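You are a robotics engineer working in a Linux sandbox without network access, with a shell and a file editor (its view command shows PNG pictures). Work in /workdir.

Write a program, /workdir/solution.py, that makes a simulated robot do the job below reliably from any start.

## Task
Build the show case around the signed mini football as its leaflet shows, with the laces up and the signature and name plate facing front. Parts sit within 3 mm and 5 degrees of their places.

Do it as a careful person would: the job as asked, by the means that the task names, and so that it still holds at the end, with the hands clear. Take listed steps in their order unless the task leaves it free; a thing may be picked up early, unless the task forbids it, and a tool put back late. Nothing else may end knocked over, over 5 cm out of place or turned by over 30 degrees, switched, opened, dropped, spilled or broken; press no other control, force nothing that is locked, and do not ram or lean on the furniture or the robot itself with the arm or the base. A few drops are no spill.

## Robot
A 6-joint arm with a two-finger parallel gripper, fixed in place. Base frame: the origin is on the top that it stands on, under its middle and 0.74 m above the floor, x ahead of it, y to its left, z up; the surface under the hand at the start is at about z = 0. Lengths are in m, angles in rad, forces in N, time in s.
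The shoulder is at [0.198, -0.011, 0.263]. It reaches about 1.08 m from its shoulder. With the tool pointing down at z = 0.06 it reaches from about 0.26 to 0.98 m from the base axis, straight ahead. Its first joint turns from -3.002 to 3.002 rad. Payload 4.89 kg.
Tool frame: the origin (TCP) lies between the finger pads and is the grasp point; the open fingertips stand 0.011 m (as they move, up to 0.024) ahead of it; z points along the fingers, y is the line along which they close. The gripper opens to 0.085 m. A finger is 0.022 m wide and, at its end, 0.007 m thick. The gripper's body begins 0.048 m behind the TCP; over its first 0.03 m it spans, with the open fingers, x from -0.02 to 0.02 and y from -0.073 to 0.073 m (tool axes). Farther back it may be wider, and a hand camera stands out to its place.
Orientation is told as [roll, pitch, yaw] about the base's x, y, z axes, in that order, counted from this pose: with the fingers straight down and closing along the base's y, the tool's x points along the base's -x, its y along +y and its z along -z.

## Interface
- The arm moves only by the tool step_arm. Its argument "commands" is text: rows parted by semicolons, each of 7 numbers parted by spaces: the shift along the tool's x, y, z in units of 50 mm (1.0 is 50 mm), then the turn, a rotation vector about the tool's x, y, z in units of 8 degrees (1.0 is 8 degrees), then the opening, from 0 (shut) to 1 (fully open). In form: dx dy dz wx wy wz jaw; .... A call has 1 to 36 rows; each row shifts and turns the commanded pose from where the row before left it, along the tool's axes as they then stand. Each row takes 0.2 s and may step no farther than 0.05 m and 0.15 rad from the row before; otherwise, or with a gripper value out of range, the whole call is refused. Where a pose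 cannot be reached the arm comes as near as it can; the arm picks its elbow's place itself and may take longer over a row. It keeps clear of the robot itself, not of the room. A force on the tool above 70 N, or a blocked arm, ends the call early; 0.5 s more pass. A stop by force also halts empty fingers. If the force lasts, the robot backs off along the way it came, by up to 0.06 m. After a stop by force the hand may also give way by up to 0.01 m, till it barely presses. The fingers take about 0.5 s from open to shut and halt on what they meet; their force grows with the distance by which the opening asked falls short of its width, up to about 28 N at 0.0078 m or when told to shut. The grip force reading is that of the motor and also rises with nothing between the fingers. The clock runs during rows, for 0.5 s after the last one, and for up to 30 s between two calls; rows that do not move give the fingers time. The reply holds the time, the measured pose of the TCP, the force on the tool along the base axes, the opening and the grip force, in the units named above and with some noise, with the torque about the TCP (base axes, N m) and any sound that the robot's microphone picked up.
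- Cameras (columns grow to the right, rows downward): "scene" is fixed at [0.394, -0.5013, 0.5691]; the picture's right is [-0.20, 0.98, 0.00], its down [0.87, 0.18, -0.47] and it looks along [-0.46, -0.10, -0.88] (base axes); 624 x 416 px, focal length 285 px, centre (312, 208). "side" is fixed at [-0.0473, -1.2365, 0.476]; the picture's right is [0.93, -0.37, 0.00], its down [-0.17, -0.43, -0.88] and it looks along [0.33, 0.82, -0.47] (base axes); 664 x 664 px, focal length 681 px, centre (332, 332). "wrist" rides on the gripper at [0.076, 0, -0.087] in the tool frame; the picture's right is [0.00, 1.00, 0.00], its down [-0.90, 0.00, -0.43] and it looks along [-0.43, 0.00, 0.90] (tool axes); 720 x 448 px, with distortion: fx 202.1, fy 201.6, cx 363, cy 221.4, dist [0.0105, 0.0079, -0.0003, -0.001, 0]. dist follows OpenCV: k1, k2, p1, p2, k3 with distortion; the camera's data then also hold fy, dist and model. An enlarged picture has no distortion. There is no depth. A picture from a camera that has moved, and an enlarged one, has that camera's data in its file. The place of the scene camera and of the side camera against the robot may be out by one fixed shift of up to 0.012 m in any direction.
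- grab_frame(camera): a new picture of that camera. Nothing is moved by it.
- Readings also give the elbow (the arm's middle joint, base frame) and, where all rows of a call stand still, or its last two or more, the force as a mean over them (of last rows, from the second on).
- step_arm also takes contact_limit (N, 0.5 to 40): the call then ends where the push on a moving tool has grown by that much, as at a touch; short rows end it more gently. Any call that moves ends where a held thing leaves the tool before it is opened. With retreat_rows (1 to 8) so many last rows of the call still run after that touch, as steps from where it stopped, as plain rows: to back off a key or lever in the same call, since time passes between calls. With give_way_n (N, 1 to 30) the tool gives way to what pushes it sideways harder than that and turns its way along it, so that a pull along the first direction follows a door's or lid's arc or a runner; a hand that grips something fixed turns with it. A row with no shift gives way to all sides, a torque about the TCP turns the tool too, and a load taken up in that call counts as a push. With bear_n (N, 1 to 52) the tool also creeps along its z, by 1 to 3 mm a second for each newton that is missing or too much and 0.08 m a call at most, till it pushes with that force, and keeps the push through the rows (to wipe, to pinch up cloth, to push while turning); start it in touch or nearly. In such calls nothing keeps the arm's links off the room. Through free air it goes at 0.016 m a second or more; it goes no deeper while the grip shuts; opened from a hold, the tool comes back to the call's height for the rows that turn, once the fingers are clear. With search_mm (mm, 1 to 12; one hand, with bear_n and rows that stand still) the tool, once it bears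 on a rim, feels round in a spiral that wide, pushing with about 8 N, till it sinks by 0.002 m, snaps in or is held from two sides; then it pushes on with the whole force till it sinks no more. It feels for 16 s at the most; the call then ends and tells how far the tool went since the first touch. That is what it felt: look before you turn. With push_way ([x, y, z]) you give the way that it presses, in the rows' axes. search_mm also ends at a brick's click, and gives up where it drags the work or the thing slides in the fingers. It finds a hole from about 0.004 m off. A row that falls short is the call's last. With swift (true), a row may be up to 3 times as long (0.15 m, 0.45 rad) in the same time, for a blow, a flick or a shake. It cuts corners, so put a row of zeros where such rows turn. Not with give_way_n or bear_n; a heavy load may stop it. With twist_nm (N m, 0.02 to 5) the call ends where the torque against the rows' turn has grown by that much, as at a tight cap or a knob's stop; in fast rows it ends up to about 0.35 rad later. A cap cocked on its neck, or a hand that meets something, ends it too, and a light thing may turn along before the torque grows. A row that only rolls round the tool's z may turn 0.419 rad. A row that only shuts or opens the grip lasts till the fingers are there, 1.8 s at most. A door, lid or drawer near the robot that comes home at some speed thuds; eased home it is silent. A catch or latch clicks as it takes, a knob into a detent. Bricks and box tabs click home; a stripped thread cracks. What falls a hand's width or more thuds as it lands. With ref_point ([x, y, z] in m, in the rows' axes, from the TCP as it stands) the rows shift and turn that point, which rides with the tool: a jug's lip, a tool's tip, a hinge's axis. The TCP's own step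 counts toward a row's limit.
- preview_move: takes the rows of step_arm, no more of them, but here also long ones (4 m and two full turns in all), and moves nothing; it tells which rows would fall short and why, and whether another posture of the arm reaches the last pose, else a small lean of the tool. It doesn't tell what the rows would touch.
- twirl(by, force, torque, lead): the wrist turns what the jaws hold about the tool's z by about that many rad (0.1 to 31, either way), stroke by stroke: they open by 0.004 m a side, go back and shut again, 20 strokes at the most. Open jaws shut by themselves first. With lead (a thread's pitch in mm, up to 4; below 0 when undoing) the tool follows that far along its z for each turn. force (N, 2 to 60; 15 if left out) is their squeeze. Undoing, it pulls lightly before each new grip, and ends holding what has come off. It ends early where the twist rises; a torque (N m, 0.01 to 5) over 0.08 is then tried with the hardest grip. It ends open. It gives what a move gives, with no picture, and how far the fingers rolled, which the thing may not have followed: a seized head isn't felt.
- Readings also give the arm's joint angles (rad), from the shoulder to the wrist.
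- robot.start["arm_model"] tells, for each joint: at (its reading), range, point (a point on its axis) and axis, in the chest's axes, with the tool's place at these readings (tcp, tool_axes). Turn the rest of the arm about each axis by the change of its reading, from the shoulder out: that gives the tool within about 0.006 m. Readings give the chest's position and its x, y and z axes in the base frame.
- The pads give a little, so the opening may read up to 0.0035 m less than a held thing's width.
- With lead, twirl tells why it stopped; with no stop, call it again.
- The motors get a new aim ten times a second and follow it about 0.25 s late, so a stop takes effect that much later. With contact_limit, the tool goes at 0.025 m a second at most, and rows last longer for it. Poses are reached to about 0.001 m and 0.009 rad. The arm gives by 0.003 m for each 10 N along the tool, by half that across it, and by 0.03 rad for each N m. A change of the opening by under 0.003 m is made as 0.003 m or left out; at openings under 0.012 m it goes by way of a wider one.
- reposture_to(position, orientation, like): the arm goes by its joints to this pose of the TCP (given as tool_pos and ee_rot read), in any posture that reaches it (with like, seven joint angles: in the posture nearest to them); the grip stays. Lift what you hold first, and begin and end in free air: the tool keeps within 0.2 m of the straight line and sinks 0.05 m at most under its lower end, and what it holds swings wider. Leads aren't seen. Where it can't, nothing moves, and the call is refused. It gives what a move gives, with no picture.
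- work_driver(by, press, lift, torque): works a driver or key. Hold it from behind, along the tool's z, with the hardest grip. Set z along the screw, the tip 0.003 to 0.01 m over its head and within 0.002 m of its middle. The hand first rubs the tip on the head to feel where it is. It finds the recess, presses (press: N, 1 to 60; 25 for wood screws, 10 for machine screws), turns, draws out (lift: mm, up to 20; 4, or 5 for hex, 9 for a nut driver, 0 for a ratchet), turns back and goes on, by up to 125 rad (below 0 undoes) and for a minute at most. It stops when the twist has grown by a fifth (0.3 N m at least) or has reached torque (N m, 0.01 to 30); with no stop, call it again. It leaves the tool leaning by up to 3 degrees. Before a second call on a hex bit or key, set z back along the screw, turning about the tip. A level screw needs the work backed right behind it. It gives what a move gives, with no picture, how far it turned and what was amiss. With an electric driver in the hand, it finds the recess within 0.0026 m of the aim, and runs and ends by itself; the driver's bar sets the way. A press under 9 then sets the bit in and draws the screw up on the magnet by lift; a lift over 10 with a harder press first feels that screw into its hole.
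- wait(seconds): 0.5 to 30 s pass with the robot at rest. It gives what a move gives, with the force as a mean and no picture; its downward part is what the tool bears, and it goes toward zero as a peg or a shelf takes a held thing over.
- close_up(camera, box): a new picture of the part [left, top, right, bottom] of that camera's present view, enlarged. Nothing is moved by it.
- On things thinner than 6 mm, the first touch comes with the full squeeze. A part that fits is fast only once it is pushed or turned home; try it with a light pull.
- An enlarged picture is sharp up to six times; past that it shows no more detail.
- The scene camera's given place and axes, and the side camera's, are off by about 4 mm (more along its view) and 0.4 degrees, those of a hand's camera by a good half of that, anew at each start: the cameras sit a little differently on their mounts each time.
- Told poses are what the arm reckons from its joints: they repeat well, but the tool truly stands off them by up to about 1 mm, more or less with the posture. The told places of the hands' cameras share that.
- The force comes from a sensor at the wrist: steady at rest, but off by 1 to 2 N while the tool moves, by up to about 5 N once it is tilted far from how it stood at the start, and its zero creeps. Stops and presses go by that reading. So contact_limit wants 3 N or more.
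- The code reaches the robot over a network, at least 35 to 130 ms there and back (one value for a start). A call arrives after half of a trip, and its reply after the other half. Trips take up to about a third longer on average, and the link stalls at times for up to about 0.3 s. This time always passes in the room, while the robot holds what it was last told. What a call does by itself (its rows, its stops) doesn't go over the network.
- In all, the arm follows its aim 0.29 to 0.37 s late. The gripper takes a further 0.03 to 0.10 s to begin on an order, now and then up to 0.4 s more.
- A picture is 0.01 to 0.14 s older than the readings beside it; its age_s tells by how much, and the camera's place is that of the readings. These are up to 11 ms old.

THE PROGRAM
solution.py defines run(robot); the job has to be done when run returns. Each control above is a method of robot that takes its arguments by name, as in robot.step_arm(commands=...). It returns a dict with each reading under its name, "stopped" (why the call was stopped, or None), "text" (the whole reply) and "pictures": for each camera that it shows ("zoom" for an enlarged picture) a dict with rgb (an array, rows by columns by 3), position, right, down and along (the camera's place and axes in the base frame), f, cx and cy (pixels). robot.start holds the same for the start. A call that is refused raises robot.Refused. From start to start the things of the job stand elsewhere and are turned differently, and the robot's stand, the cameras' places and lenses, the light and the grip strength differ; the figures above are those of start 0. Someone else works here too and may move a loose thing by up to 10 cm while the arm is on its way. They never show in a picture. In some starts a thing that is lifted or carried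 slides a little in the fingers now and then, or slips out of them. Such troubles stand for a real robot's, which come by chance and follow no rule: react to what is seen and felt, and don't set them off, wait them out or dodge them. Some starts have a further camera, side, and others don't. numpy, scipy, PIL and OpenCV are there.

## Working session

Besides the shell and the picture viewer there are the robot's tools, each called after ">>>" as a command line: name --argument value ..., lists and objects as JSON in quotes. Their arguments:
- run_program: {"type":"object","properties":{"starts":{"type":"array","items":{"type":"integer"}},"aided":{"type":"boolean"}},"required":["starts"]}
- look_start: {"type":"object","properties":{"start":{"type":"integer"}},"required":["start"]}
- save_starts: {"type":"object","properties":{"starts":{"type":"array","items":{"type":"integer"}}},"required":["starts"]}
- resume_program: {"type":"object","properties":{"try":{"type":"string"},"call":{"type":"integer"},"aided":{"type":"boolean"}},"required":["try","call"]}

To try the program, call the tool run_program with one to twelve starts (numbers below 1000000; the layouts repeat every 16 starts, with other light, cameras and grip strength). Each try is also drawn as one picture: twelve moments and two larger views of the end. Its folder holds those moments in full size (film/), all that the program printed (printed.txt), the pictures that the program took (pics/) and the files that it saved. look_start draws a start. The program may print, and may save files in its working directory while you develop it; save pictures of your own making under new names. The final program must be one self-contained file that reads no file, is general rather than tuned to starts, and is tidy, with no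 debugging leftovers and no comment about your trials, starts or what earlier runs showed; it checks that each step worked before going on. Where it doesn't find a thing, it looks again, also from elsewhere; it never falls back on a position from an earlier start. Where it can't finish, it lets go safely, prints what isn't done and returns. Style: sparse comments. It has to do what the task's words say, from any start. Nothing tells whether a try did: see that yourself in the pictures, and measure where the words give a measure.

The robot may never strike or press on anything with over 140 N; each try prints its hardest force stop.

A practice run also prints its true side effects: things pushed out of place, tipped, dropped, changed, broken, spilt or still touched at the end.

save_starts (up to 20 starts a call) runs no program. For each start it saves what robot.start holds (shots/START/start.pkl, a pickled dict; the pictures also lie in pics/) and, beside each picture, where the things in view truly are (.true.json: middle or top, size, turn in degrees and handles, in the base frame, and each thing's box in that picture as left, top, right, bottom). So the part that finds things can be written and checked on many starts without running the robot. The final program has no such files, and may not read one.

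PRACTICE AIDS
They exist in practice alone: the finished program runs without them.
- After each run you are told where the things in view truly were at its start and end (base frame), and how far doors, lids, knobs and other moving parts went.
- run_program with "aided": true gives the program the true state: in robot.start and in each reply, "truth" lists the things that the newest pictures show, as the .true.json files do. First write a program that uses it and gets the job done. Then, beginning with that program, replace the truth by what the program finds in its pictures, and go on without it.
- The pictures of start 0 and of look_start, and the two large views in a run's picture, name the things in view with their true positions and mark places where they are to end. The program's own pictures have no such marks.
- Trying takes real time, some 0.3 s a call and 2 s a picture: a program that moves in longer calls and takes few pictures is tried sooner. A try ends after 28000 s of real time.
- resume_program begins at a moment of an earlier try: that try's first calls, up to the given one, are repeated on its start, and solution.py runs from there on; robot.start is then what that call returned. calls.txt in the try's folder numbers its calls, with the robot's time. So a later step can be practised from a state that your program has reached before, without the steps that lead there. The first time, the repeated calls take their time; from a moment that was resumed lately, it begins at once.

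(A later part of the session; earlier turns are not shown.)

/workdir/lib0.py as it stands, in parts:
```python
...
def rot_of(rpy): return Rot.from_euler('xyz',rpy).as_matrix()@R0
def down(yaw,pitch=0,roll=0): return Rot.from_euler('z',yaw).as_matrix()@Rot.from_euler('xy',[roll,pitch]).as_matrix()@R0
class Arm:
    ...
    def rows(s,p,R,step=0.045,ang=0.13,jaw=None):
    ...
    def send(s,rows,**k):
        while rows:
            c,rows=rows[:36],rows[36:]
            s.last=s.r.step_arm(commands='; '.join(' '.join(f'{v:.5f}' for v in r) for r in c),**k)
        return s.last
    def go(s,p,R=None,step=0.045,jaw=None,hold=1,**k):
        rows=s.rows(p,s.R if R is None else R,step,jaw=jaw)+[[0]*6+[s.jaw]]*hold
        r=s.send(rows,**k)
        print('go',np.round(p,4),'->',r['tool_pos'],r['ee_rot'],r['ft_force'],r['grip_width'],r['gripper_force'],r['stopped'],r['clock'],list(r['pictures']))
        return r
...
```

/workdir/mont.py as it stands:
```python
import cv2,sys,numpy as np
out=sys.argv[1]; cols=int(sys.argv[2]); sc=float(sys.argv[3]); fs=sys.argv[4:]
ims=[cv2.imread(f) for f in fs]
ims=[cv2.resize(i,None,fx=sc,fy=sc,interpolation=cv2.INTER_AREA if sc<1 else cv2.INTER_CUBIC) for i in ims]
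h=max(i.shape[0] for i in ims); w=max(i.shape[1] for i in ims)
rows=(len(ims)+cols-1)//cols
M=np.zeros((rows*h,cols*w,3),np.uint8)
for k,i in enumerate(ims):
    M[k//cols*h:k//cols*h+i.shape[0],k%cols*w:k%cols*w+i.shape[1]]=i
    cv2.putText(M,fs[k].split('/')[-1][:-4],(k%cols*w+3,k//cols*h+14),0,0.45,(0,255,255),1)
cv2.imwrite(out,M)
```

>>> run_program --starts '[0]'

```text
start 0: the program ran to its end; ended at 142 s after 99 calls; force stops 0; side effects: none; picture: runs/004_start0/film.png
truly, at the start (base frame, m): show case base middle [0.204, -0.512, 0.011], turned -91.0 degrees; ball cradle middle [0.234, -0.335, 0.017], turned -105.0 degrees; signed mini football middle [0.367, -0.329, 0.035], turned -90.0 degrees; grooved post middle [0.225, -0.785, 0.054], turned -90.0 degrees; grooved post middle [0.225, -0.847, 0.054], turned -90.0 degrees; grooved post middle [0.325, -0.785, 0.054], turned -90.0 degrees; grooved post middle [0.325, -0.847, 0.054], turned -90.0 degrees; long clear pane middle [0.364, -0.683, 0.046], turned -90.0 degrees; short clear pane middle [0.19, -0.683, 0.046], turned -90.0 degrees; short clear pane middle [0.306, -0.683, 0.046], turned -90.0 degrees; long clear pane middle [0.248, -0.683, 0.046], turned -90.0 degrees; show case lid middle [0.243, -0.203, 0.025], turned -90.0 degrees; name plate middle [0.365, -0.194, 0.022], turned -90.0 degrees; pane board middle [0.275, -0.745, 0.012], turned -90.0 degrees; leaflet middle [0.55, -0.51, 0.133], turned -95.0 degrees
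truly, at the end (base frame, m): show case base middle [0.204, -0.512, 0.011], turned -91.0 degrees; ball cradle middle [0.234, -0.335, 0.017], turned -105.0 degrees; signed mini football middle [0.367, -0.329, 0.035], turned -90.0 degrees; grooved post middle [0.225, -0.785, 0.054], turned -90.0 degrees; grooved post middle [0.225, -0.847, 0.054], turned -90.0 degrees; grooved post middle [0.325, -0.785, 0.054], turned -90.0 degrees; grooved post middle [0.325, -0.847, 0.054], turned -90.0 degrees; long clear pane middle [0.364, -0.683, 0.046], turned -90.0 degrees; short clear pane middle [0.19, -0.683, 0.046], turned -90.0 degrees; short clear pane middle [0.306, -0.683, 0.046], turned -90.0 degrees; long clear pane middle [0.248, -0.683, 0.046], turned -90.0 degrees; show case lid middle [0.243, -0.203, 0.025], turned -90.0 degrees; name plate middle [0.365, -0.194, 0.022], turned -90.0 degrees; football board middle [0.295, -0.254, 0.009], turned -90.0 degrees; leaflet middle [0.55, -0.51, 0.133], turned -95.0 degrees; pane board middle [0.275, -0.745, 0.012], turned -90.0 degrees
 -0.6] 0.0852 0.0 None 120.1 []
lid [274, 112, 453, 281] (450, 720, 3) 538.5 358.2 290.9
go [ 0.243 -0.203  0.13 ] -> [0.2434, -0.2031, 0.1317] [-0.002, 0.002, -3.1] [0.7, 0.2, 0.0] 0.0852 0.2 None 123.7 []
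lid [262, 128, 471, 273] (450, 720, 3) 626.9 348.7 289.4
go [ 0.243 -0.203  0.15 ] -> [0.2436, -0.2028, 0.1526] [0.0, 0.002, -1.567] [0.3, 0.1, -0.6] 0.0852 0.2 None 127.4 []
go [ 0.25 -0.45  0.15] -> [0.2496, -0.4504, 0.1519] [0.0, 0.002, -1.569] [0.6, 0.4, -0.5] 0.0852 0.0 None 129.6 []
go [ 0.2503 -0.45    0.15  ] -> [0.2497, -0.4501, 0.1519] [0.0, 0.002, -1.569] [0.5, 0.6, -0.5] 0.0852 0.1 None 130.6 []
go [ 0.2506 -0.45    0.15  ] -> [0.2507, -0.4499, 0.1519] [0.0, 0.002, -1.569] [-0.1, 0.2, -0.9] 0.0852 0.0 None 131.5 []
go [ 0.2509 -0.45    0.15  ] -> [0.2507, -0.4499, 0.1519] [0.0, 0.002, -1.569] [0.2, 0.2, -0.9] 0.0852 0.2 None 132.5 []
go [ 0.2506 -0.45    0.15  ] -> [0.2507, -0.4499, 0.1519] [0.0, 0.002, -1.569] [-0.1, 0.2, -0.6] 0.0852 0.1 None 133.4 []
go [ 0.2503 -0.45    0.15  ] -> [0.2507, -0.4499, 0.1519] [0.0, 0.002, -1.569] [0.1, 0.1, -0.7] 0.0852 0.1 None 134.4 []
go [ 0.2503 -0.4495  0.15  ] -> [0.2507, -0.4499, 0.1519] [0.0, 0.002, -1.569] [0.1, 0.1, -0.7] 0.0852 0.0 None 135.4 []
go [ 0.2503 -0.449   0.15  ] -> [0.2508, -0.4488, 0.1519] [0.0, 0.002, -1.569] [0.0, 0.4, -0.2] 0.0852 0.0 None 136.3 []
go [ 0.2503 -0.4495  0.15  ] -> [0.2508, -0.4501, 0.1517] [0.0, 0.002, -1.569] [0.4, -0.3, -0.8] 0.0852 0.2 None 137.3 []
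go [ 0.2503 -0.4495  0.15  ] -> [0.2508, -0.4501, 0.1517] [0.0, 0.002, -1.569] [0.2, 0.1, -0.6] 0.0852 0.0 None 138.2 []
go [ 0.2503 -0.4495  0.149 ] -> [0.2508, -0.4501, 0.1517] [0.0, 0.002, -1.569] [0.3, 0.1, -0.6] 0.0852 0.1 None 139.2 []
go [ 0.2503 -0.4495  0.139 ] -> [0.2507, -0.4499, 0.1415] [0.0, 0.002, -1.569] [0.2, 0.1, -0.2] 0.0852 0.1 None 140.2 []
go [ 0.2503 -0.4495  0.129 ] -> [0.2505, -0.4493, 0.1311] [0.0, 0.002, -1.569] [0.5, 0.1, -0.2] 0.0852 0.1 None 141.1 []
go [ 0.2503 -0.4495  0.139 ] -> [0.2509, -0.4501, 0.1413] [0.0, 0.002, -1.569] [0.1, -0.1, -0.4] 0.0852 0.0 None 142.1 []
clock: 142.1
tool_pos: [0.2509, -0.4501, 0.1413]
ee_rot: [0.0, 0.002, -1.569]
ft_force: [0.1, -0.1, -0.4]
torque: [0.04, 0.01, 0.0]
grip_width: 0.0852
gripper_force: 0.0
joint angles: [-1.449, 0.257, 0.0, 2.15, 2.405, 1.571, 0.12]
elbow: [0.0801, -0.1059, 0.6741]
joints allow a turn about the tool's z of: [2.793, -3.142]
chest position: [-0.0001, 0.0, 0.2631]
chest axes: [[1.0, 0.0, 0.0], [0.0, 1.0, 0.0], [0.0, 0.0, 1.0]]
```

```bash
cd /workdir; cut -c1-110 runs/004_start0/printed.txt | awk '{ if ($1=="go") print; else printf "%s | ", $0 }' | sed 's/.*| go/go/' | cut -c1-95 | head -50;  grep -v '^go' runs/004_start0/printed.txt | head -24; ls runs/004_start0
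```

```text
go [ 0.224 -0.512  0.152] -> [0.224, -0.5116, 0.1521] [0.0, 0.0, 0.0] [0.3, -0.1, 0.1] 0.0852 0
go [ 0.2148 -0.4952  0.152 ] -> [0.2146, -0.4948, 0.1519] [0.0, -0.001, 0.998] [0.5, 0.1, -0.4]
go [ 0.224 -0.512  0.152] -> [0.2236, -0.5122, 0.1523] [0.0, 0.0, 0.0] [-0.1, 0.2, -0.4] 0.0852
go [ 0.2179 -0.5263  0.152 ] -> [0.2182, -0.5257, 0.1518] [0.0, 0.002, -0.803] [0.8, 0.4, 0.0] 
go [ 0.2034 -0.532   0.152 ] -> [0.2034, -0.5317, 0.1525] [0.0, 0.002, -1.597] [0.1, 0.3, 0.1] 
go [ 0.1893 -0.5255  0.152 ] -> [0.1892, -0.5251, 0.152] [0.002, 0.002, -2.398] [0.3, -0.1, 0.0
go [ 0.184  -0.5128  0.152 ] -> [0.1838, -0.5125, 0.1528] [0.002, 0.002, -3.098] [-0.2, 0.1, 0.
go [ 0.1895 -0.4982  0.152 ] -> [0.19, -0.4981, 0.1522] [0.002, 0.0, 2.384] [0.0, 0.0, -0.3] 0.
go [ 0.1957 -0.5302  0.152 ] -> [0.1955, -0.5302, 0.1522] [0.002, 0.002, -2.002] [0.5, 0.2, 0.2
go [ 0.224 -0.512  0.152] -> [0.2242, -0.5122, 0.1528] [0.002, 0.002, -0.003] [0.1, 0.1, 0.2] 0
go [ 0.214 -0.45   0.112] -> [0.2143, -0.4505, 0.1128] [0.002, 0.002, -0.003] [0.3, 0.0, 0.1] 0
go [ 0.304 -0.45   0.112] -> [0.3042, -0.45, 0.1121] [0.002, 0.002, -0.003] [0.0, -0.1, -0.1] 0
go [ 0.224 -0.512  0.172] -> [0.2238, -0.5124, 0.1725] [0.002, 0.002, -0.003] [0.4, 0.3, 0.1] 0
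go [ 0.301 -0.785  0.148] -> [0.3007, -0.7849, 0.1486] [0.002, 0.002, -0.003] [0.0, 0.1, 0.0] 0
go [ 0.225 -0.785  0.148] -> [0.225, -0.7849, 0.1487] [0.002, 0.002, -0.003] [0.4, 0.4, -0.5] 0
go [ 0.2251 -0.861   0.148 ] -> [0.2247, -0.8613, 0.1483] [-0.002, 0.002, -1.571] [0.3, 0.4, -0
go [ 0.225 -0.805  0.148] -> [0.2248, -0.8053, 0.1481] [-0.002, 0.002, -1.571] [0.4, -0.2, -0.2
go [ 0.248 -0.683  0.143] -> [0.2477, -0.6826, 0.1435] [-0.002, 0.002, -1.571] [0.2, 0.3, -0.2]
go [ 0.248 -0.683  0.143] -> [0.2476, -0.6827, 0.1433] [-0.002, 0.002, -0.803] [0.3, 0.3, 0.3] 
go [ 0.248 -0.683  0.143] -> [0.2476, -0.6826, 0.1431] [0.0, 0.002, -0.003] [0.4, -0.2, 0.0] 0.
go [ 0.306 -0.683  0.143] -> [0.3062, -0.6834, 0.1436] [0.002, 0.005, -1.573] [0.6, 0.7, 0.2] 0
go [ 0.306 -0.683  0.143] -> [0.3062, -0.6835, 0.1437] [0.002, 0.003, -0.803] [0.2, 0.4, 0.0] 0
go [ 0.306 -0.683  0.143] -> [0.3063, -0.6835, 0.1436] [0.004, 0.003, -0.004] [0.1, -0.1, 0.0] 
go [ 0.224 -0.512  0.172] -> [0.2244, -0.5124, 0.1721] [0.0, 0.002, -0.004] [0.7, 0.0, 0.0] 0.0
go [ 0.234 -0.335  0.13 ] -> [0.2341, -0.3356, 0.1308] [0.0, 0.002, -0.004] [0.3, -0.4, -0.6] 0
go [ 0.234 -0.335  0.13 ] -> [0.234, -0.3357, 0.1307] [-0.002, 0.002, -0.999] [0.1, 0.0, -0.3] 
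go [ 0.234 -0.335  0.13 ] -> [0.2339, -0.3351, 0.1306] [-0.002, 0.0, -1.573] [0.6, 0.2, 0.1] 0.
go [ 0.234 -0.335  0.13 ] -> [0.2338, -0.3353, 0.1305] [-0.004, 0.0, -3.1] [0.5, 0.5, 0.1] 0.08
go [ 0.234 -0.335  0.15 ] -> [0.2337, -0.3355, 0.1512] [-0.002, 0.0, -1.573] [0.2, 0.2, -0.5] 0
go [ 0.367 -0.329  0.145] -> [0.3669, -0.3287, 0.1461] [0.004, -0.002, -0.002] [0.2, 0.0, 0.3] 
go [ 0.367 -0.329  0.145] -> [0.367, -0.329, 0.1459] [0.002, -0.002, -0.998] [0.1, 0.0, -0.5] 0
go [ 0.367 -0.329  0.145] -> [0.367, -0.329, 0.1458] [0.002, -0.002, -1.567] [0.5, 0.5, -0.1] 0
go [ 0.367 -0.329  0.145] -> [0.3671, -0.3288, 0.1455] [0.0, -0.003, -3.098] [0.0, 0.1, -0.6] 0
go [ 0.367 -0.329  0.165] -> [0.3672, -0.3289, 0.1658] [0.0, 0.002, -1.573] [0.7, 0.1, -0.4] 0.
go [ 0.365 -0.194  0.132] -> [0.3644, -0.1937, 0.1339] [-0.002, 0.0, -0.004] [-0.2, 0.1, 0.0] 0
go [ 0.365 -0.194  0.132] -> [0.3644, -0.1938, 0.1338] [-0.003, 0.0, -0.998] [0.4, 0.2, -0.2] 0
go [ 0.365 -0.194  0.132] -> [0.3644, -0.1938, 0.1337] [-0.003, 0.0, -1.567] [0.6, 0.1, -0.1] 0
go [ 0.365 -0.194  0.132] -> [0.3645, -0.1938, 0.1332] [0.002, -0.002, -3.104] [0.3, -0.2, -0.3
go [ 0.365 -0.194  0.152] -> [0.3646, -0.1947, 0.1535] [0.004, 0.0, -1.573] [0.7, -0.1, -0.2] 0
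go [ 0.243 -0.203  0.13 ] -> [0.2433, -0.2029, 0.1322] [0.002, 0.004, 0.004] [0.8, -0.1, -0.6] 
go [ 0.243 -0.203  0.13 ] -> [0.2434, -0.2029, 0.1321] [0.0, 0.004, -1.002] [0.8, -0.3, -0.4] 0
go [ 0.243 -0.203  0.13 ] -> [0.2434, -0.203, 0.132] [-0.002, 0.004, -1.567] [0.5, 0.1, -0.6] 0
go [ 0.243 -0.203  0.13 ] -> [0.2434, -0.2031, 0.1317] [-0.002, 0.002, -3.1] [0.7, 0.2, 0.0] 0.
go [ 0.243 -0.203  0.15 ] -> [0.2436, -0.2028, 0.1526] [0.0, 0.002, -1.567] [0.3, 0.1, -0.6] 0.
go [ 0.25 -0.45  0.15] -> [0.2496, -0.4504, 0.1519] [0.0, 0.002, -1.569] [0.6, 0.4, -0.5] 0.085
go [ 0.2503 -0.45    0.15  ] -> [0.2497, -0.4501, 0.1519] [0.0, 0.002, -1.569] [0.5, 0.6, -0.5]
go [ 0.2506 -0.45    0.15  ] -> [0.2507, -0.4499, 0.1519] [0.0, 0.002, -1.569] [-0.1, 0.2, -0.9
go [ 0.2509 -0.45    0.15  ] -> [0.2507, -0.4499, 0.1519] [0.0, 0.002, -1.569] [0.2, 0.2, -0.9]
go [ 0.2506 -0.45    0.15  ] -> [0.2507, -0.4499, 0.1519] [0.0, 0.002, -1.569] [-0.1, 0.2, -0.6
go [ 0.2503 -0.45    0.15  ] -> [0.2507, -0.4499, 0.1519] [0.0, 0.002, -1.569] [0.1, 0.1, -0.7]
base [264, 89, 462, 248] (450, 720, 3) 573.4 359.6 374.1
base [245, 36, 467, 270] (450, 720, 3) 392.2 372.9 355.4
base [265, 90, 462, 248] (450, 720, 3) 577.2 358.1 373.6
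base [250, 35, 477, 272] (450, 720, 3) 387.3 358.6 352.8
base [267, 81, 456, 252] (450, 720, 3) 533.7 363.5 368.9
base [250, 35, 477, 272] (450, 720, 3) 387.3 358.6 352.8
base [268, 84, 465, 250] (450, 720, 3) 549.6 350.0 371.9
base [250, 35, 477, 272] (450, 720, 3) 387.3 358.6 352.8
base [247, 44, 460, 268] (450, 720, 3) 409.3 378.5 355.3
socket [339, 144, 388, 182] (450, 720, 3) 2392.2 353.8 916.9
socket [339, 144, 387, 183] (450, 720, 3) 2333.4 359.9 894.4
posttop [329, 94, 397, 152] (450, 720, 3) 1580.4 359.6 992.8
post [326, 84, 400, 160] (450, 720, 3) 1207.4 359.7 817.1
posttop [336, 214, 390, 250] (450, 720, 3) 2518.9 359.9 92.3
post [335, 179, 392, 259] (450, 720, 3) 1134.2 357.0 238.3
posttop [336, 85, 393, 158] (450, 720, 3) 1256.7 350.5 844.4
post [328, 83, 402, 159] (450, 720, 3) 1206.2 347.8 822.4
posttop [341, 182, 387, 233] (450, 720, 3) 1780.2 351.1 347.4
post [334, 161, 394, 237] (450, 720, 3) 1194.8 354.0 357.6
pane [346, 134, 383, 296] (450, 720, 3) 561.0 355.7 242.6
pane [300, 146, 443, 287] (450, 720, 3) 643.9 332.7 240.4
pane [274, 188, 452, 245] (450, 720, 3) 819.1 359.4 244.8
pane [344, 134, 382, 295] (450, 720, 3) 564.3 359.9 244.0
pane [299, 145, 443, 286] (450, 720, 3) 644.3 334.3 243.5
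calls.txt
film
film.png
log.pkl
pics
printed.txt
solution.py
```

```bash
cd /workdir; python3 -c "
import pickle,cv2
L=pickle.load(open('runs/004_start0/log.pkl','rb'))
import os; os.makedirs('v4',exist_ok=True)
for i,l in enumerate(L):
    cv2.imwrite(f'v4/{i:02d}_{l[\"tag\"]}.png',l['pic']['rgb'][...,::-1])
"; ls v4 | tr '\n' ' '; python3 mont.py pics/m.png 2 1 v4/09* v4/10* v4/11* v4/12* v4/13* v4/14*
```

```text
00_base.png 01_base.png 02_base.png 03_base.png 04_base.png 05_base.png 06_base.png 07_base.png 08_base.png 09_socket.png 10_socket.png 11_posttop.png 12_post.png 13_posttop.png 14_post.png 15_posttop.png 16_post.png 17_posttop.png 18_post.png 19_pane.png 20_pane.png 21_pane.png 22_pane.png 23_pane.png 24_pane.png 25_cradle.png 26_cradle.png 27_cradle.png 28_cradle.png 29_ball.png 30_ball.png 31_ball.png 32_ball.png 33_plate.png 34_plate.png 35_plate.png 36_plate.png 37_lid.png 38_lid.png 39_lid.png 40_lid.png 
```

View /workdir/pics/m.png

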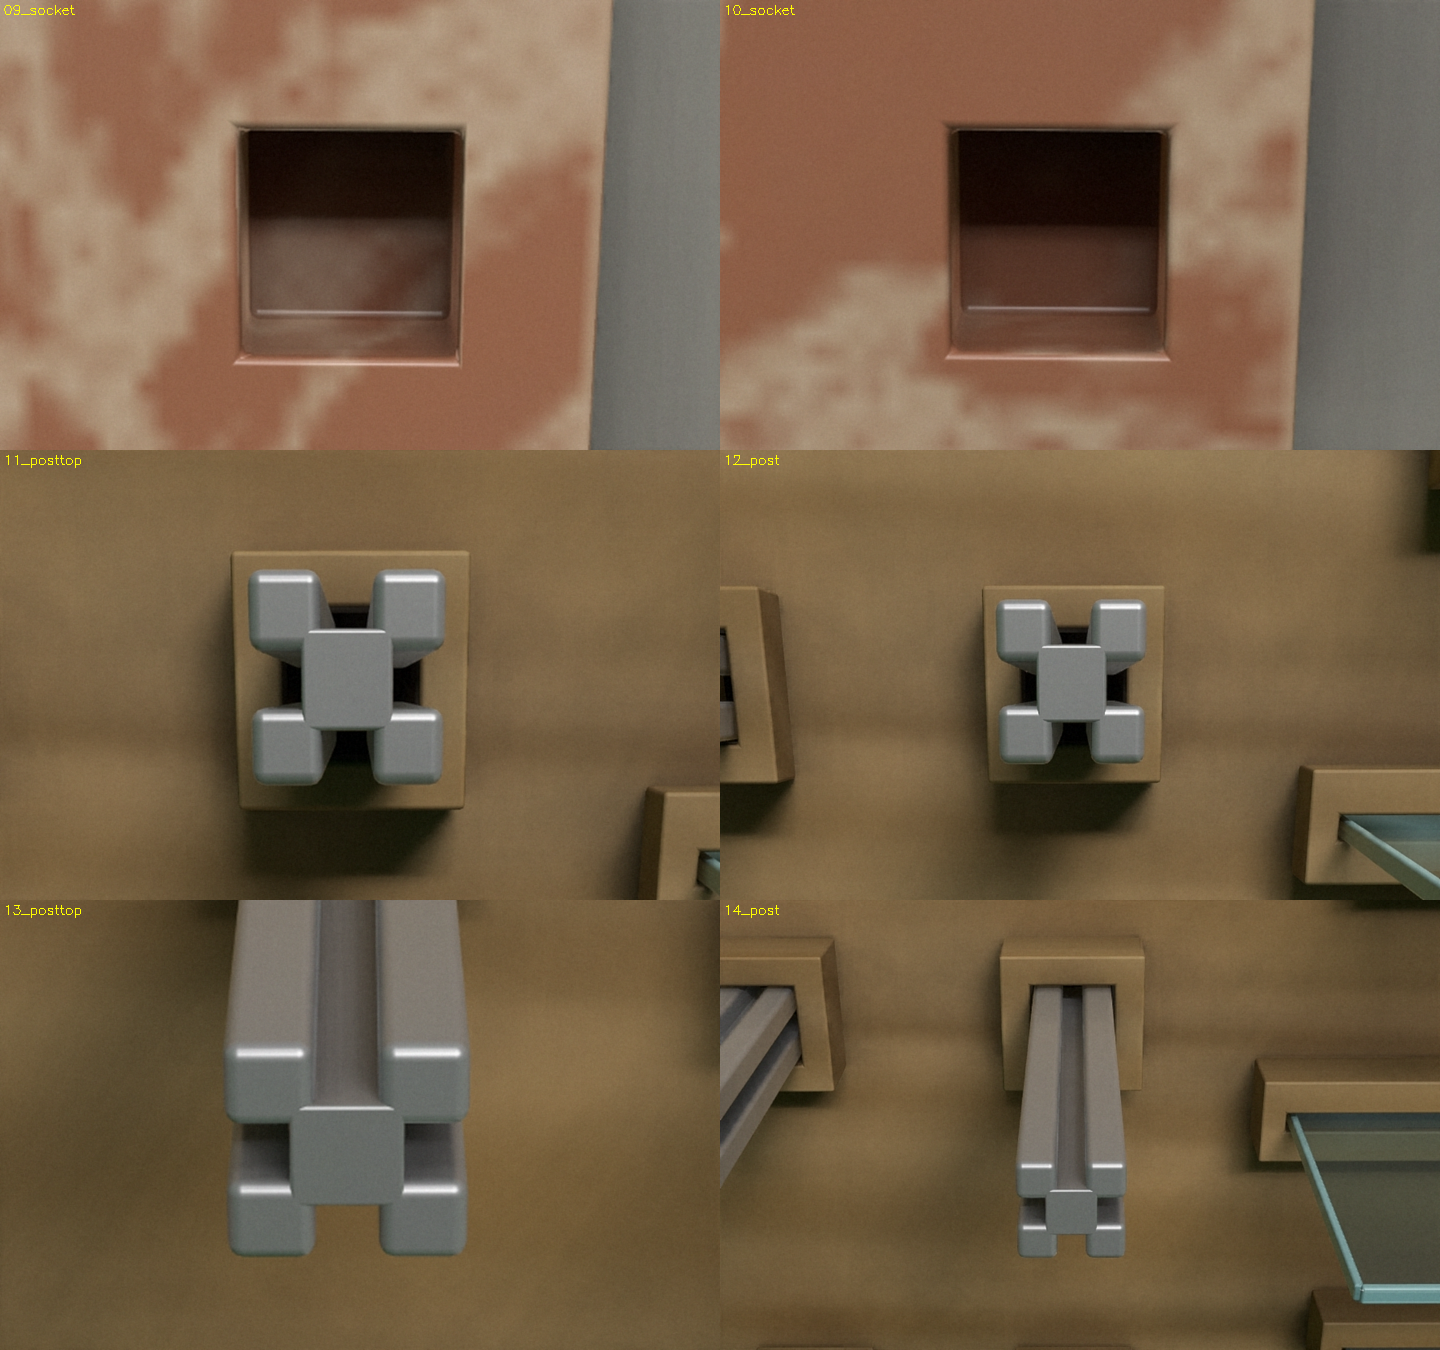

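```bash
cd /workdir; cat lib0.py > solution.py; cat >> solution.py <<'E'
def run(robot):
    a=Arm(robot)
    p=np.array([0.25,-0.5,0.15])
    a.go(p,down(-1.57),hold=3)
    L=[]
    def rec(tag):
        l=a.last; L.append((tag,a.p.copy(),a.R.copy(),l['tool_pos'],l['ee_rot'],l['joint angles']))
    rec('s')
    for ax in range(3):
        for sg in (1,-1):
            for i in range(16):
                p=p.copy(); p[ax]+=sg*0.0002
                a.send(a.rows(p,a.R)); rec(f'ax{ax}')
    rng=np.random.default_rng(0)
    for i in range(30):
        q=p+rng.uniform(-.002,.002,3)
        a.send(a.rows(q+[0,0,0.02],a.R)+a.rows(q,a.R)); rec('fromabove')
    for i in range(8):
        a.send(a.rows(p+rng.uniform(-.02,.02,3),a.R)+a.rows(p,a.R)+[[0]*6+[1]]*2); rec('same')
    for i in range(16):
        a.send(a.rows(p,down(-1.57,0.0005*i))); rec('pitch')
    pickle.dump(L,open('log.pkl','wb'))
E
```

```text
(no output)
```

>>> run_program --starts '[0]'

```text
start 0: the program ran to its end; ended at 159 s after 151 calls; force stops 0; side effects: none; picture: runs/005_start0/film.png
truly, at the start (base frame, m): show case base middle [0.204, -0.512, 0.011], turned -91.0 degrees; ball cradle middle [0.234, -0.335, 0.017], turned -105.0 degrees; signed mini football middle [0.367, -0.329, 0.035], turned -90.0 degrees; grooved post middle [0.225, -0.785, 0.054], turned -90.0 degrees; grooved post middle [0.225, -0.847, 0.054], turned -90.0 degrees; grooved post middle [0.325, -0.785, 0.054], turned -90.0 degrees; grooved post middle [0.325, -0.847, 0.054], turned -90.0 degrees; long clear pane middle [0.364, -0.683, 0.046], turned -90.0 degrees; short clear pane middle [0.19, -0.683, 0.046], turned -90.0 degrees; short clear pane middle [0.306, -0.683, 0.046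], turned -90.0 degrees; long clear pane middle [0.248, -0.683, 0.046], turned -90.0 degrees; show case lid middle [0.243, -0.203, 0.025], turned -90.0 degrees; name plate middle [0.365, -0.194, 0.022], turned -90.0 degrees; pane board middle [0.275, -0.745, 0.012], turned -90.0 degrees; leaflet middle [0.55, -0.51, 0.133], turned -95.0 degrees
truly, at the end (base frame, m): show case base middle [0.204, -0.512, 0.011], turned -91.0 degrees; ball cradle middle [0.234, -0.335, 0.017], turned -105.0 degrees; signed mini football middle [0.367, -0.329, 0.035], turned -90.0 degrees; grooved post middle [0.225, -0.785, 0.054], turned -90.0 degrees; grooved post middle [0.225, -0.847, 0.054], turned -90.0 degrees; grooved post middle [0.325, -0.785, 0.054], turned -90.0 degrees; grooved post middle [0.325, -0.847, 0.054], turned -90.0 degrees; long clear pane middle [0.364, -0.683, 0.046], turned -90.0 degrees; short clear pane middle [0.19, -0.683, 0.046], turned -90.0 degrees; short clear pane middle [0.306, -0.683, 0.046], turned -90.0 degrees; long clear pane middle [0.248, -0.683, 0.046], turned -90.0 degrees; show case lid middle [0.243, -0.203, 0.025], turned -90.0 degrees; name plate middle [0.365, -0.194, 0.022], turned -90.0 degrees; pane board middle [0.275, -0.745, 0.012], turned -90.0 degrees; football board middle [0.295, -0.254, 0.009], turned -90.0 degrees; leaflet middle [0.55, -0.51, 0.133], turned -95.0 degrees
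go [ 0.25 -0.5   0.15] -> [0.2494, -0.4997, 0.1493] [-0.002, 0.0, -1.565] [0.1, -0.3, -0.1] 0.0852 0.0 None 3.9 []
```

```bash
cd /workdir; python3 -c "
import pickle,numpy as np
L=pickle.load(open('runs/005_start0/log.pkl','rb'))
prev=None
for t,p,R,tp,er,q in L:
    q=np.array(q)[[0,1,3,4,5,6]]
    key=(tuple(tp),)
    if key!=prev or t in('same',): print(t,np.round((p-[.25,-.5,.15])*1e3,1),np.round((tp-p)*1e3,1),np.round(np.array(er)*1e3+[0,0,1570]).astype(int),np.round(q*1e3).astype(int))
    prev=key
"
```

```text
s [0. 0. 0.] [-0.6  0.3 -0.7] [-2  0  5] [-1463   328  2016  2342  1573   103]
ax0 [0.2 0.  0. ] [-0.8  0.2 -0.6] [-2  0  5] [-1463   328  2016  2342  1573   103]
ax0 [0.4 0.  0. ] [ 0.   0.3 -0.5] [-2  0  5] [-1459   328  2016  2342  1573   105]
ax0 [0.6 0.  0. ] [-0.3  0.3 -0.4] [-2  0  5] [-1459   328  2016  2342  1573   105]
ax0 [1. 0. 0.] [-0.6  0.3 -0.4] [-2  0  5] [-1459   328  2016  2342  1573   105]
ax0 [1.2 0.  0. ] [ 0.1 -0.3 -0.5] [-2  2  5] [-1457   330  2012  2342  1573   106]
ax0 [1.4 0.  0. ] [-0.3 -0.3 -0.3] [-2  0  5] [-1459   330  2012  2342  1573   106]
ax0 [1.6 0.  0. ] [-0.5 -0.3 -0.4] [-2  0  5] [-1459   330  2012  2342  1573   106]
ax0 [1.8 0.  0. ] [-0.7 -0.3 -0.3] [-2  0  5] [-1459   330  2012  2342  1573   106]
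ax0 [2. 0. 0.] [-0.2  0.  -0.5] [-2  0  5] [-1457   330  2012  2342  1573   108]
ax0 [2.2 0.  0. ] [-0.6 -0.1 -0.4] [-2  0  5] [-1457   330  2012  2342  1573   108]
ax0 [2.8 0.  0. ] [ 0.1  0.1 -0.6] [-2  0  5] [-1456   332  2012  2342  1573   110]
ax0 [3. 0. 0.] [-0.1  0.1 -0.5] [-2  0  5] [-1456   332  2012  2342  1573   110]
ax0 [2.4 0.  0. ] [-0.7  0.1 -0.6] [-2  0  5] [-1457   330  2012  2342  1573   108]
ax0 [1.2 0.  0. ] [-0.6 -0.4 -0.6] [-2  0  5] [-1459   330  2012  2342  1573   106]
ax0 [0.2 0.  0. ] [-0.6 -0.5 -0.5] [-2  0  5] [-1461   330  2012  2342  1573   105]
ax1 [-0.   0.2  0. ] [-0.6  0.3 -0.7] [-2  0  5] [-1461   328  2016  2344  1573   105]
ax1 [-0.   1.2  0. ] [-0.7  0.2 -0.8] [-2  0  5] [-1461   326  2019  2344  1573   103]
ax1 [-0.   1.4  0. ] [-0.7 -0.1 -0.8] [-2  0  5] [-1461   326  2019  2344  1573   103]
ax1 [-0.   2.2  0. ] [-0.9  0.2 -0.6] [-2  0  5] [-1461   325  2021  2346  1573   103]
ax1 [-0.   2.4  0. ] [-0.9 -0.1 -0.5] [-2  0  5] [-1461   325  2021  2346  1573   103]
ax1 [-0.  3.  0.] [-0.3  0.4 -0.9] [-2  0  5] [-1459   323  2025  2346  1573   105]
ax1 [-0.   3.2  0. ] [-0.3  0.2 -0.8] [-2  0  5] [-1459   323  2023  2346  1573   105]
ax1 [-0.  3.  0.] [-0.3  0.4 -0.9] [-2  0  5] [-1459   323  2023  2346  1573   105]
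ax1 [-0.   2.8  0. ] [-0.1  0.2 -0.6] [-2  0  5] [-1459   325  2023  2346  1573   105]
ax1 [-0.   2.6  0. ] [ 0.   0.  -0.7] [-2  0  5] [-1459   325  2021  2346  1573   105]
ax1 [-0.   1.8  0. ] [-0.7 -0.6 -0.5] [-2  0  5] [-1461   326  2018  2344  1573   105]
ax1 [-0.   1.6  0. ] [-0.5 -0.2 -0.4] [-2  0  5] [-1461   326  2019  2344  1573   105]
ax1 [-0.  1.  0.] [-0.6  0.4 -0.4] [-2  0  5] [-1461   326  2019  2344  1573   105]
ax1 [-0.   0.8  0. ] [-0.1 -0.5 -0.6] [-2  0  5] [-1461   328  2016  2344  1573   105]
ax2 [-0.   0.   0.4] [ 0.  -0.2 -0.2] [-2  0  5] [-1461   328  2012  2340  1573   105]
ax2 [-0.   0.   0.6] [ 0.  -0.2 -0.5] [-2  0  5] [-1461   328  2012  2340  1573   105]
ax2 [-0.   0.   1.2] [-0.2 -0.3 -0.2] [-2  0  5] [-1461   326  2012  2337  1573   105]
ax2 [-0.   0.   2.2] [-0.1 -0.2 -0.2] [-2  0  5] [-1461   325  2011  2335  1573   105]
ax2 [-0.   0.   3.2] [ 0.  -0.5 -0.2] [-2  2  5] [-1461   323  2011  2332  1573   105]
ax2 [-0.  0.  3.] [ 0.  -0.6 -0. ] [-2  0  5] [-1461   323  2011  2332  1573   105]
ax2 [-0.   0.   2.8] [-0.2 -0.5 -0.7] [-2  0  5] [-1461   325  2011  2335  1573   105]
ax2 [-0.   0.   1.6] [ 0.  -0.4 -0.5] [-2  0  5] [-1461   326  2012  2339  1573   105]
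ax2 [-0.   0.   0.6] [ 0.1 -0.5 -0.6] [-2  0  5] [-1461   328  2012  2340  1573   105]
ax2 [-0.   0.   0.4] [ 0.1 -0.5 -0.3] [-2  0  5] [-1461   328  2012  2340  1573   105]
fromabove [ 0.5 -0.9 -1.8] [-0.6  0.2 -0.3] [-2  2  5] [-1461   333  2014  2346  1573   105]
fromabove [-1.9  1.3  1.7] [-0.4 -0.2 -0.6] [-2  0  5] [-1464   323  2018  2339  1573   101]
fromabove [0.4 0.9 0.2] [-0.1  0.2 -0.4] [-2  0  5] [-1459   326  2016  2342  1573   105]
fromabove [ 1.7  1.3 -2. ] [-0.7  0.1  0.1] [-2  2  5] [-1457   330  2018  2347  1573   106]
fromabove [ 1.4 -1.9  0.9] [ 0.1  0.1 -0.2] [-2  0  5] [-1457   330  2007  2337  1573   106]
fromabove [-1.3  1.5  0.2] [-0.1  0.4 -0.3] [-2  0  5] [-1463   325  2021  2344  1573   103]
fromabove [-0.8 -0.3 -1.9] [-0.3  0.2 -0.1] [-2  2  5] [-1463   332  2016  2346  1573   103]
fromabove [-1.5  0.7  0.6] [-0.3  0.  -0.5] [-2  0  5] [-1464   326  2018  2342  1573   101]
fromabove [ 0.5 -0.5  2. ] [-0.5  0.2  0.1] [-2  0  5] [-1461   325  2011  2335  1573   105]
fromabove [1.9 0.7 0.6] [-0.5  0.2 -0.5] [-2  0  5] [-1457   326  2014  2340  1573   108]
fromabove [ 0.8 -0.4 -1.5] [-0.1  0.   0.4] [-2  0  5] [-1459   332  2012  2344  1573   106]
fromabove [ 0.9  0.1 -0.8] [-0.3 -0.2 -0.1] [-2  0  5] [-1459   330  2014  2344  1573   106]
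fromabove [-0.1  1.6  1.7] [-0.3  0.2 -0.3] [-2  0  5] [-1461   323  2018  2340  1573   105]
fromabove [-0.6  0.3 -0.7] [-0.3 -0.2 -0.6] [-2  0  5] [-1463   330  2016  2344  1573   103]
fromabove [ 0.4 -0.6 -0.4] [-0.3 -0.1 -0.5] [-2  0  5] [-1461   332  2012  2342  1573   105]
fromabove [ 1.6 -1.1  0.5] [-0.7 -0.4 -0.1] [-2  0  5] [-1459   330  2009  2339  1573   106]
fromabove [-1.7  1.3  1.1] [-0.8  0.2  0.1] [-2  0  5] [-1464   321  2019  2340  1573    99]
fromabove [-1.   1.5 -1.8] [ 0.  -0.  -0.1] [-2  2  5] [-1463   328  2021  2347  1573   103]
fromabove [-0.7 -1.4 -0.2] [ 0.1 -0.6 -0.4] [-2  0  5] [-1463   332  2011  2340  1573   103]
fromabove [ 1.2 -1.1 -1.8] [-0.1 -0.1 -0. ] [-2  0  5] [-1459   335  2011  2344  1573   106]
fromabove [-0.4 -1.2 -1.6] [-0.4  0.   0. ] [-2  0  5] [-1463   332  2012  2344  1573   103]
fromabove [ 0.3 -0.8  0.7] [-0.4 -0.3  0. ] [-2  0  5] [-1461   330  2011  2339  1573   105]
fromabove [-1.2  1.8 -0.5] [-0.5  0.1 -0.3] [-2  2  5] [-1463   325  2021  2346  1573   103]
fromabove [-1.6  0.5  1.7] [-0.7  0.1 -0.4] [-2  0  5] [-1464   323  2016  2339  1573   101]
fromabove [-0.2  1.8 -0. ] [-0.6 -0.1  0.5] [-2  0  5] [-1461   325  2019  2342  1573   103]
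fromabove [-0.3  0.5  2. ] [0.2 0.1 0.2] [-2  0  5] [-1461   323  2014  2335  1573   105]
fromabove [ 1.8 -0.2  1. ] [-0.1 -0.  -0.3] [-2  0  5] [-1457   328  2011  2339  1573   108]
fromabove [-0.   0.1  1.1] [-0.3  0.5  0.4] [-2  0  5] [-1461   325  2014  2339  1573   105]
fromabove [-0.3  0.9  0.8] [-0.1 -0.2  0.1] [-2  0  5] [-1461   325  2016  2339  1573   105]
fromabove [ 1.7 -1.5  0.9] [-0.5 -0.1 -0.2] [-2  0  5] [-1459   330  2007  2337  1573   106]
same [-0.  0.  0.] [-0.7 -0.3 -0.1] [-2  0  5] [-1461   328  2014  2342  1573   103]
same [-0.  0.  0.] [-0.3 -0.3 -0.1] [-2  0  5] [-1461   328  2014  2340  1573   105]
same [-0.  0.  0.] [ 0.   0.3 -0.9] [-2  0  5] [-1461   330  2014  2344  1573   105]
same [-0.  0.  0.] [-0.4  0.3 -0.2] [-2  0  5] [-1461   328  2016  2342  1573   105]
same [-0.  0.  0.] [-0.4  0.3 -0.1] [-2  0  5] [-1461   328  2014  2342  1573   103]
same [-0.  0.  0.] [-0.5  0.5 -0.3] [-2  0  5] [-1461   328  2016  2342  1573   103]
same [-0.  0.  0.] [-0.3  0.2 -0.6] [-2  0  5] [-1461   330  2014  2342  1573   105]
same [-0.  0.  0.] [-0.1 -0.2  0.2] [-2  0  5] [-1461   328  2012  2340  1573   105]
pitch [-0.  0.  0.] [-0.1 -0.1  0.2] [-2  0  5] [-1461   328  2014  2340  1573   105]
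pitch [-0.  0.  0.] [-0.2  0.   0. ] [-3  7 -1] [-1461   330  2009  2330  1573   112]
```

```bash
cd /workdir; python3 -c "
import pickle,numpy as np
import matplotlib; 
" 2>&1 | tail -1; python3 -c "
import pickle,numpy as np
L=pickle.load(open('runs/005_start0/log.pkl','rb'))
q1=-1.461; t=np.array([-np.sin(q1),np.cos(q1),0]); r=np.array([np.cos(q1),np.sin(q1),0])
o=np.array([.25,-.5,.15])
rows=[(round((tp-o)@t*1e3,2),round((p-o)@t*1e3,2),tag,q[0]) for tag,p,R,tp,er,q in L if tag!='pitch']
from collections import Counter
c=Counter(round(x[0],1) for x in rows); print(sorted(c.items()))
print([(x[1],x[0]) for x in sorted(rows,key=lambda x:x[1]) if x[2]=='fromabove'])
print([(x[1],x[0]) for x in rows if x[2] in('ax0','same')])
"
```

```text
ModuleNotFoundError: No module named 'matplotlib'
[(np.float64(-2.3), 1), (np.float64(-2.2), 2), (np.float64(-1.7), 1), (np.float64(-1.5), 1), (np.float64(-1.2), 1), (np.float64(-1.1), 1), (np.float64(-0.9), 2), (np.float64(-0.8), 2), (np.float64(-0.7), 1), (np.float64(-0.6), 12), (np.float64(-0.5), 6), (np.float64(-0.4), 6), (np.float64(-0.3), 6), (np.float64(-0.2), 15), (np.float64(-0.1), 13), (np.float64(-0.0), 18), (np.float64(0.1), 3), (np.float64(0.2), 1), (np.float64(0.3), 6), (np.float64(0.4), 3), (np.float64(0.6), 7), (np.float64(0.7), 1), (np.float64(1.0), 2), (np.float64(1.1), 3), (np.float64(1.2), 1), (np.float64(1.3), 2), (np.float64(1.5), 1), (np.float64(1.6), 3), (np.float64(1.7), 7), (np.float64(1.8), 1), (np.float64(2.9), 6)]
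[(np.float64(-1.78), np.float64(-2.17)), (np.float64(-1.51), np.float64(-2.32)), (np.float64(-1.51), np.float64(-2.22)), (np.float64(-1.42), np.float64(-1.71)), (np.float64(-1.13), np.float64(-1.18)), (np.float64(-1.0), np.float64(-1.48)), (np.float64(-0.87), np.float64(-0.83)), (np.float64(-0.83), np.float64(-1.1)), (np.float64(-0.8), np.float64(-0.82)), (np.float64(-0.53), np.float64(-0.88)), (np.float64(-0.51), np.float64(-0.93)), (np.float64(-0.24), np.float64(-0.03)), (np.float64(-0.24), np.float64(-0.32)), (np.float64(-0.04), np.float64(-0.61)), (np.float64(0.0), np.float64(-0.23)), (np.float64(0.11), np.float64(-0.2)), (np.float64(0.23), np.float64(-0.22)), (np.float64(0.3), np.float64(0.02)), (np.float64(0.41), np.float64(-0.03)), (np.float64(0.44), np.float64(-0.18)), (np.float64(0.52), np.float64(0.42)), (np.float64(0.7), np.float64(0.65)), (np.float64(0.89), np.float64(0.59)), (np.float64(1.06), np.float64(0.96)), (np.float64(1.22), np.float64(1.29)), (np.float64(1.43), np.float64(0.73)), (np.float64(1.55), np.float64(1.02)), (np.float64(1.77), np.float64(1.67)), (np.float64(1.87), np.float64(1.15)), (np.float64(1.99), np.float64(1.49))]
[(np.float64(0.2), np.float64(-0.57)), (np.float64(0.4), np.float64(0.43)), (np.float64(0.6), np.float64(0.33)), (np.float64(0.8), np.float64(0.33)), (np.float64(0.99), np.float64(0.43)), (np.float64(1.19), np.float64(1.26)), (np.float64(1.39), np.float64(1.06)), (np.float64(1.59), np.float64(1.06)), (np.float64(1.79), np.float64(1.06)), (np.float64(1.99), np.float64(1.79)), (np.float64(2.19), np.float64(1.58)), (np.float64(2.39), np.float64(1.58)), (np.float64(2.58), np.float64(1.58)), (np.float64(2.78), np.float64(2.89)), (np.float64(2.98), np.float64(2.89)), (np.float64(3.18), np.float64(2.89)), (np.float64(2.98), np.float64(2.89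)), (np.float64(2.78), np.float64(2.89)), (np.float64(2.58), np.float64(2.89)), (np.float64(2.39), np.float64(1.7)), (np.float64(2.19), np.float64(1.7)), (np.float64(1.99), np.float64(1.7)), (np.float64(1.79), np.float64(1.7)), (np.float64(1.59), np.float64(1.7)), (np.float64(1.39), np.float64(1.7)), (np.float64(1.19), np.float64(0.55)), (np.float64(0.99), np.float64(0.55)), (np.float64(0.8), np.float64(0.55)), (np.float64(0.6), np.float64(0.55)), (np.float64(0.4), np.float64(0.55)), (np.float64(0.2), np.float64(-0.45)), (np.float64(-0.0), np.float64(-0.45)), (np.float64(-0.0), np.float64(-0.73)), (np.float64(-0.0), np.float64(-0.33)), (np.float64(-0.0), np.float64(0.03)), (np.float64(-0.0), np.float64(-0.36)), (np.float64(-0.0), np.float64(-0.36)), (np.float64(-0.0), np.float64(-0.44)), (np.float64(-0.0), np.float64(-0.28)), (np.float64(-0.0), np.float64(-0.12))]
```

```bash
cd /workdir; cat lib0.py > solution.py; cat >> solution.py <<'E'
def run(robot):
    a=Arm(robot)
    p=np.array([0.25,-0.5,0.15])
    a.go(p,down(-1.57),hold=3)
    Z=[[0]*6+[1]]
    def rec(tag):
        l=a.last; e=Rot.from_matrix(rot_of(l['ee_rot'])@a.R.T).as_rotvec()
        print(tag,np.round((np.array(l['tool_pos'])-a.p)*1e3,1),np.round(e*1e3).astype(int),round(l['clock'],1))
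    for i in range(8):
        a.send(a.rows(a.p+[0,0,-.0015],a.R)); rec('down1.5')
    for i in range(6):
        a.send(a.rows(a.p+[0,0,-.0015],a.R),contact_limit=4); rec('down1.5cl')
    for i in range(4):
        a.send(a.rows(a.p+[0,0,-.01],a.R),contact_limit=4); rec('down10cl')
    for i in range(6):
        a.send(a.rows(p+[0,0,.005],down(-1.53))+a.rows(p,down(-1.57))); rec('bounce')
        a.send(Z*2); rec('   hold')
    for i in range(6):
        a.send(a.rows(p+[.004,0,0],down(-1.57))+a.rows(p,down(-1.57))+Z*2); rec('from+x')
    for i in range(6):
        a.send(a.rows(p-[.004,0,0],down(-1.57))+a.rows(p,down(-1.57))+Z*2); rec('from-x')
    for i in range(8):
        q=p+[0.0001*i,0,0]
        a.send(a.rows(q+[0,0,.003],down(-1.57))+a.rows(q,down(-1.57))+Z*2); rec('up3 dx%d'%i)
    for i in range(8):
        q=p+[0.0001*i,0,-0.0015*i]
        a.send(a.rows(q,down(-1.57))+Z*2); rec('slant dx%d'%i)
    for i in range(8):
        a.send(a.rows(p+[0,0,.005],down(-1.53))+a.rows(p,down(-1.57+0.002*i))+Z); rec('yaw')
E
```

```text
(no output)
```

>>> run_program --starts '[0]'

```text
start 0: the program ran to its end; ended at 89 s after 67 calls; force stops 0; side effects: none; picture: runs/006_start0/film.png
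truly, at the start (base frame, m): show case base middle [0.204, -0.512, 0.011], turned -91.0 degrees; ball cradle middle [0.234, -0.335, 0.017], turned -105.0 degrees; signed mini football middle [0.367, -0.329, 0.035], turned -90.0 degrees; grooved post middle [0.225, -0.785, 0.054], turned -90.0 degrees; grooved post middle [0.225, -0.847, 0.054], turned -90.0 degrees; grooved post middle [0.325, -0.785, 0.054], turned -90.0 degrees; grooved post middle [0.325, -0.847, 0.054], turned -90.0 degrees; long clear pane middle [0.364, -0.683, 0.046], turned -90.0 degrees; short clear pane middle [0.19, -0.683, 0.046], turned -90.0 degrees; short clear pane middle [0.306, -0.683, 0.046], turned -90.0 degrees; long clear pane middle [0.248, -0.683, 0.046], turned -90.0 degrees; show case lid middle [0.243, -0.203, 0.025], turned -90.0 degrees; name plate middle [0.365, -0.194, 0.022], turned -90.0 degrees; pane board middle [0.275, -0.745, 0.012], turned -90.0 degrees; leaflet middle [0.55, -0.51, 0.133], turned -95.0 degrees
truly, at the end (base frame, m): show case base middle [0.204, -0.512, 0.011], turned -91.0 degrees; ball cradle middle [0.234, -0.335, 0.017], turned -105.0 degrees; signed mini football middle [0.367, -0.329, 0.035], turned -90.0 degrees; grooved post middle [0.225, -0.785, 0.054], turned -90.0 degrees; grooved post middle [0.225, -0.847, 0.054], turned -90.0 degrees; grooved post middle [0.325, -0.785, 0.054], turned -90.0 degrees; grooved post middle [0.325, -0.847, 0.054], turned -90.0 degrees; long clear pane middle [0.364, -0.683, 0.046], turned -90.0 degrees; short clear pane middle [0.19, -0.683, 0.046], turned -90.0 degrees; short clear pane middle [0.306, -0.683, 0.046], turned -90.0 degrees; long clear pane middle [0.248, -0.683, 0.046],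 turned -90.0 degrees; show case lid middle [0.243, -0.203, 0.025], turned -90.0 degrees; name plate middle [0.365, -0.194, 0.022], turned -90.0 degrees; pane board middle [0.275, -0.745, 0.012], turned -90.0 degrees; football board middle [0.295, -0.254, 0.009], turned -90.0 degrees; leaflet middle [0.55, -0.51, 0.133], turned -95.0 degrees
 0.1 -0.6] [0 0 1] 4.9
down1.5 [-0.3  0.  -0.2] [0 0 1] 5.9
down1.5 [-0.3  0.2 -0.6] [0 0 1] 6.8
down1.5 [-0.4  0.1 -0.1] [0 0 1] 7.8
down1.5 [-0.5  0.2 -0.7] [0 0 1] 8.8
down1.5 [-0.4  0.1 -0.1] [0 0 1] 9.7
down1.5 [-0.4  0.  -0.4] [0 0 1] 10.7
down1.5 [-0.4  0.1 -0.1] [0 0 1] 11.6
down1.5cl [-0.3 -0.1 -0.6] [0 0 1] 12.6
down1.5cl [-0.3  0.2 -0.1] [0 0 1] 13.6
down1.5cl [-0.3  0.2 -0.6] [0 0 1] 14.5
down1.5cl [-0.4  0.2 -0.1] [0 0 1] 15.5
down1.5cl [-0.3  0.1 -0.6] [0 0 1] 16.4
down1.5cl [-0.3  0.2 -0.2] [0 0 1] 17.4
down10cl [-0.3  0.2 -0.1] [0 0 1] 18.6
down10cl [-0.5  0.2 -0.4] [2 0 1] 19.7
down10cl [-0.1  0.   0. ] [0 0 1] 20.9
down10cl [-0.3  0.  -0.2] [0 0 1] 22.0
bounce [-0.5 -0.2 -0.1] [-4  0  1] 23.4
   hold [-0.5 -0.1 -0.3] [-4  0  1] 24.6
bounce [-0.5 -0.3 -0.2] [5 2 3] 25.7
   hold [-0.5 -0.3 -0.2] [5 2 3] 26.9
bounce [-0.5 -0.3  0. ] [ 4  2 -1] 28.1
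   hold [-0.5 -0.3 -0.1] [ 4  2 -1] 29.2
bounce [-0.5 -0.2 -0.3] [4 2 3] 30.4
   hold [-0.5 -0.1 -0.4] [4 2 5] 31.5
bounce [-0.5 -0.1  0. ] [4 2 1] 32.7
   hold [-0.5  0.  -0.1] [4 2 1] 33.9
bounce [-0.5  0.   0.1] [4 2 3] 35.0
   hold [-0.5  0.1  0.1] [4 2 3] 36.2
from+x [-0.4  0.3  0. ] [4 2 3] 37.7
from+x [-0.6 -0.5 -0.1] [4 2 3] 39.3
from+x [-0.2 -0.5 -0.1] [4 2 3] 40.9
from+x [-0.7 -0.6 -0.1] [4 2 3] 42.4
from+x [-0.2 -0.5 -0.1] [4 2 3] 44.0
from+x [-0.8 -0.6 -0.1] [4 2 3] 45.5
from-x [-0.5  0.2 -0.2] [4 2 3] 47.1
from-x [-0.9  0.1 -0.2] [4 2 3] 48.7
from-x [-0.9  0.1 -0.3] [4 2 3] 50.2
from-x [-0.5  0.2 -0.4] [4 2 3] 51.8
from-x [-0.9  0.1 -0.5] [4 2 3] 53.3
from-x [-0.5  0.2 -0.5] [4 2 3] 54.9
up3 dx0 [-0.5  0.2 -0.4] [4 2 3] 56.5
up3 dx1 [-0.6  0.2 -0.1] [4 2 3] 58.0
up3 dx2 [-0.7  0.2 -0.6] [4 2 3] 59.6
up3 dx3 [-0.8  0.3 -0.3] [4 2 3] 61.1
up3 dx4 [-0.9  0.3  0.2] [4 2 3] 62.7
up3 dx5 [-1.   0.3 -0.1] [4 2 3] 64.3
up3 dx6 [-0.9 -0.6 -0.3] [4 2 3] 65.8
up3 dx7 [-0.1 -0.5  0. ] [4 2 3] 67.4
slant dx0 [-0.6  0.5  0.2] [4 2 3] 68.8
slant dx1 [-0.6  0.5 -0.5] [4 2 3] 70.1
slant dx2 [-0.8  0.5  0.1] [4 2 3] 71.5
slant dx3 [-0.9  0.3 -0.6] [4 2 3] 72.8
slant dx4 [-0.1  0.5 -0.2] [4 2 3] 74.2
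slant dx5 [-0.2  0.3 -0.6] [4 2 3] 75.6
slant dx6 [-0.2  0.4 -0.3] [4 2 3] 76.9
slant dx7 [-0.4  0.3 -0.7] [4 2 3] 78.3
yaw [-0.3 -0.2 -0.1] [ 0  2 -1] 79.6
yaw [-0.3 -0.1  0.1] [0 0 2] 81.0
yaw [-0.3 -0.1 -0.3] [ 1  0 -3] 82.4
yaw [-0.3 -0.1 -0.2] [0 0 4] 83.7
yaw [-0.3 -0.1 -0.2] [ 0  0 -2] 85.1
yaw [-0.3 -0.1  0.1] [-2  0  1] 86.4
yaw [-0.3 -0.1 -0.3] [-2  0 -1] 87.8
yaw [-0.3 -0.2 -0.5] [ 0  0 -1] 89.2
```

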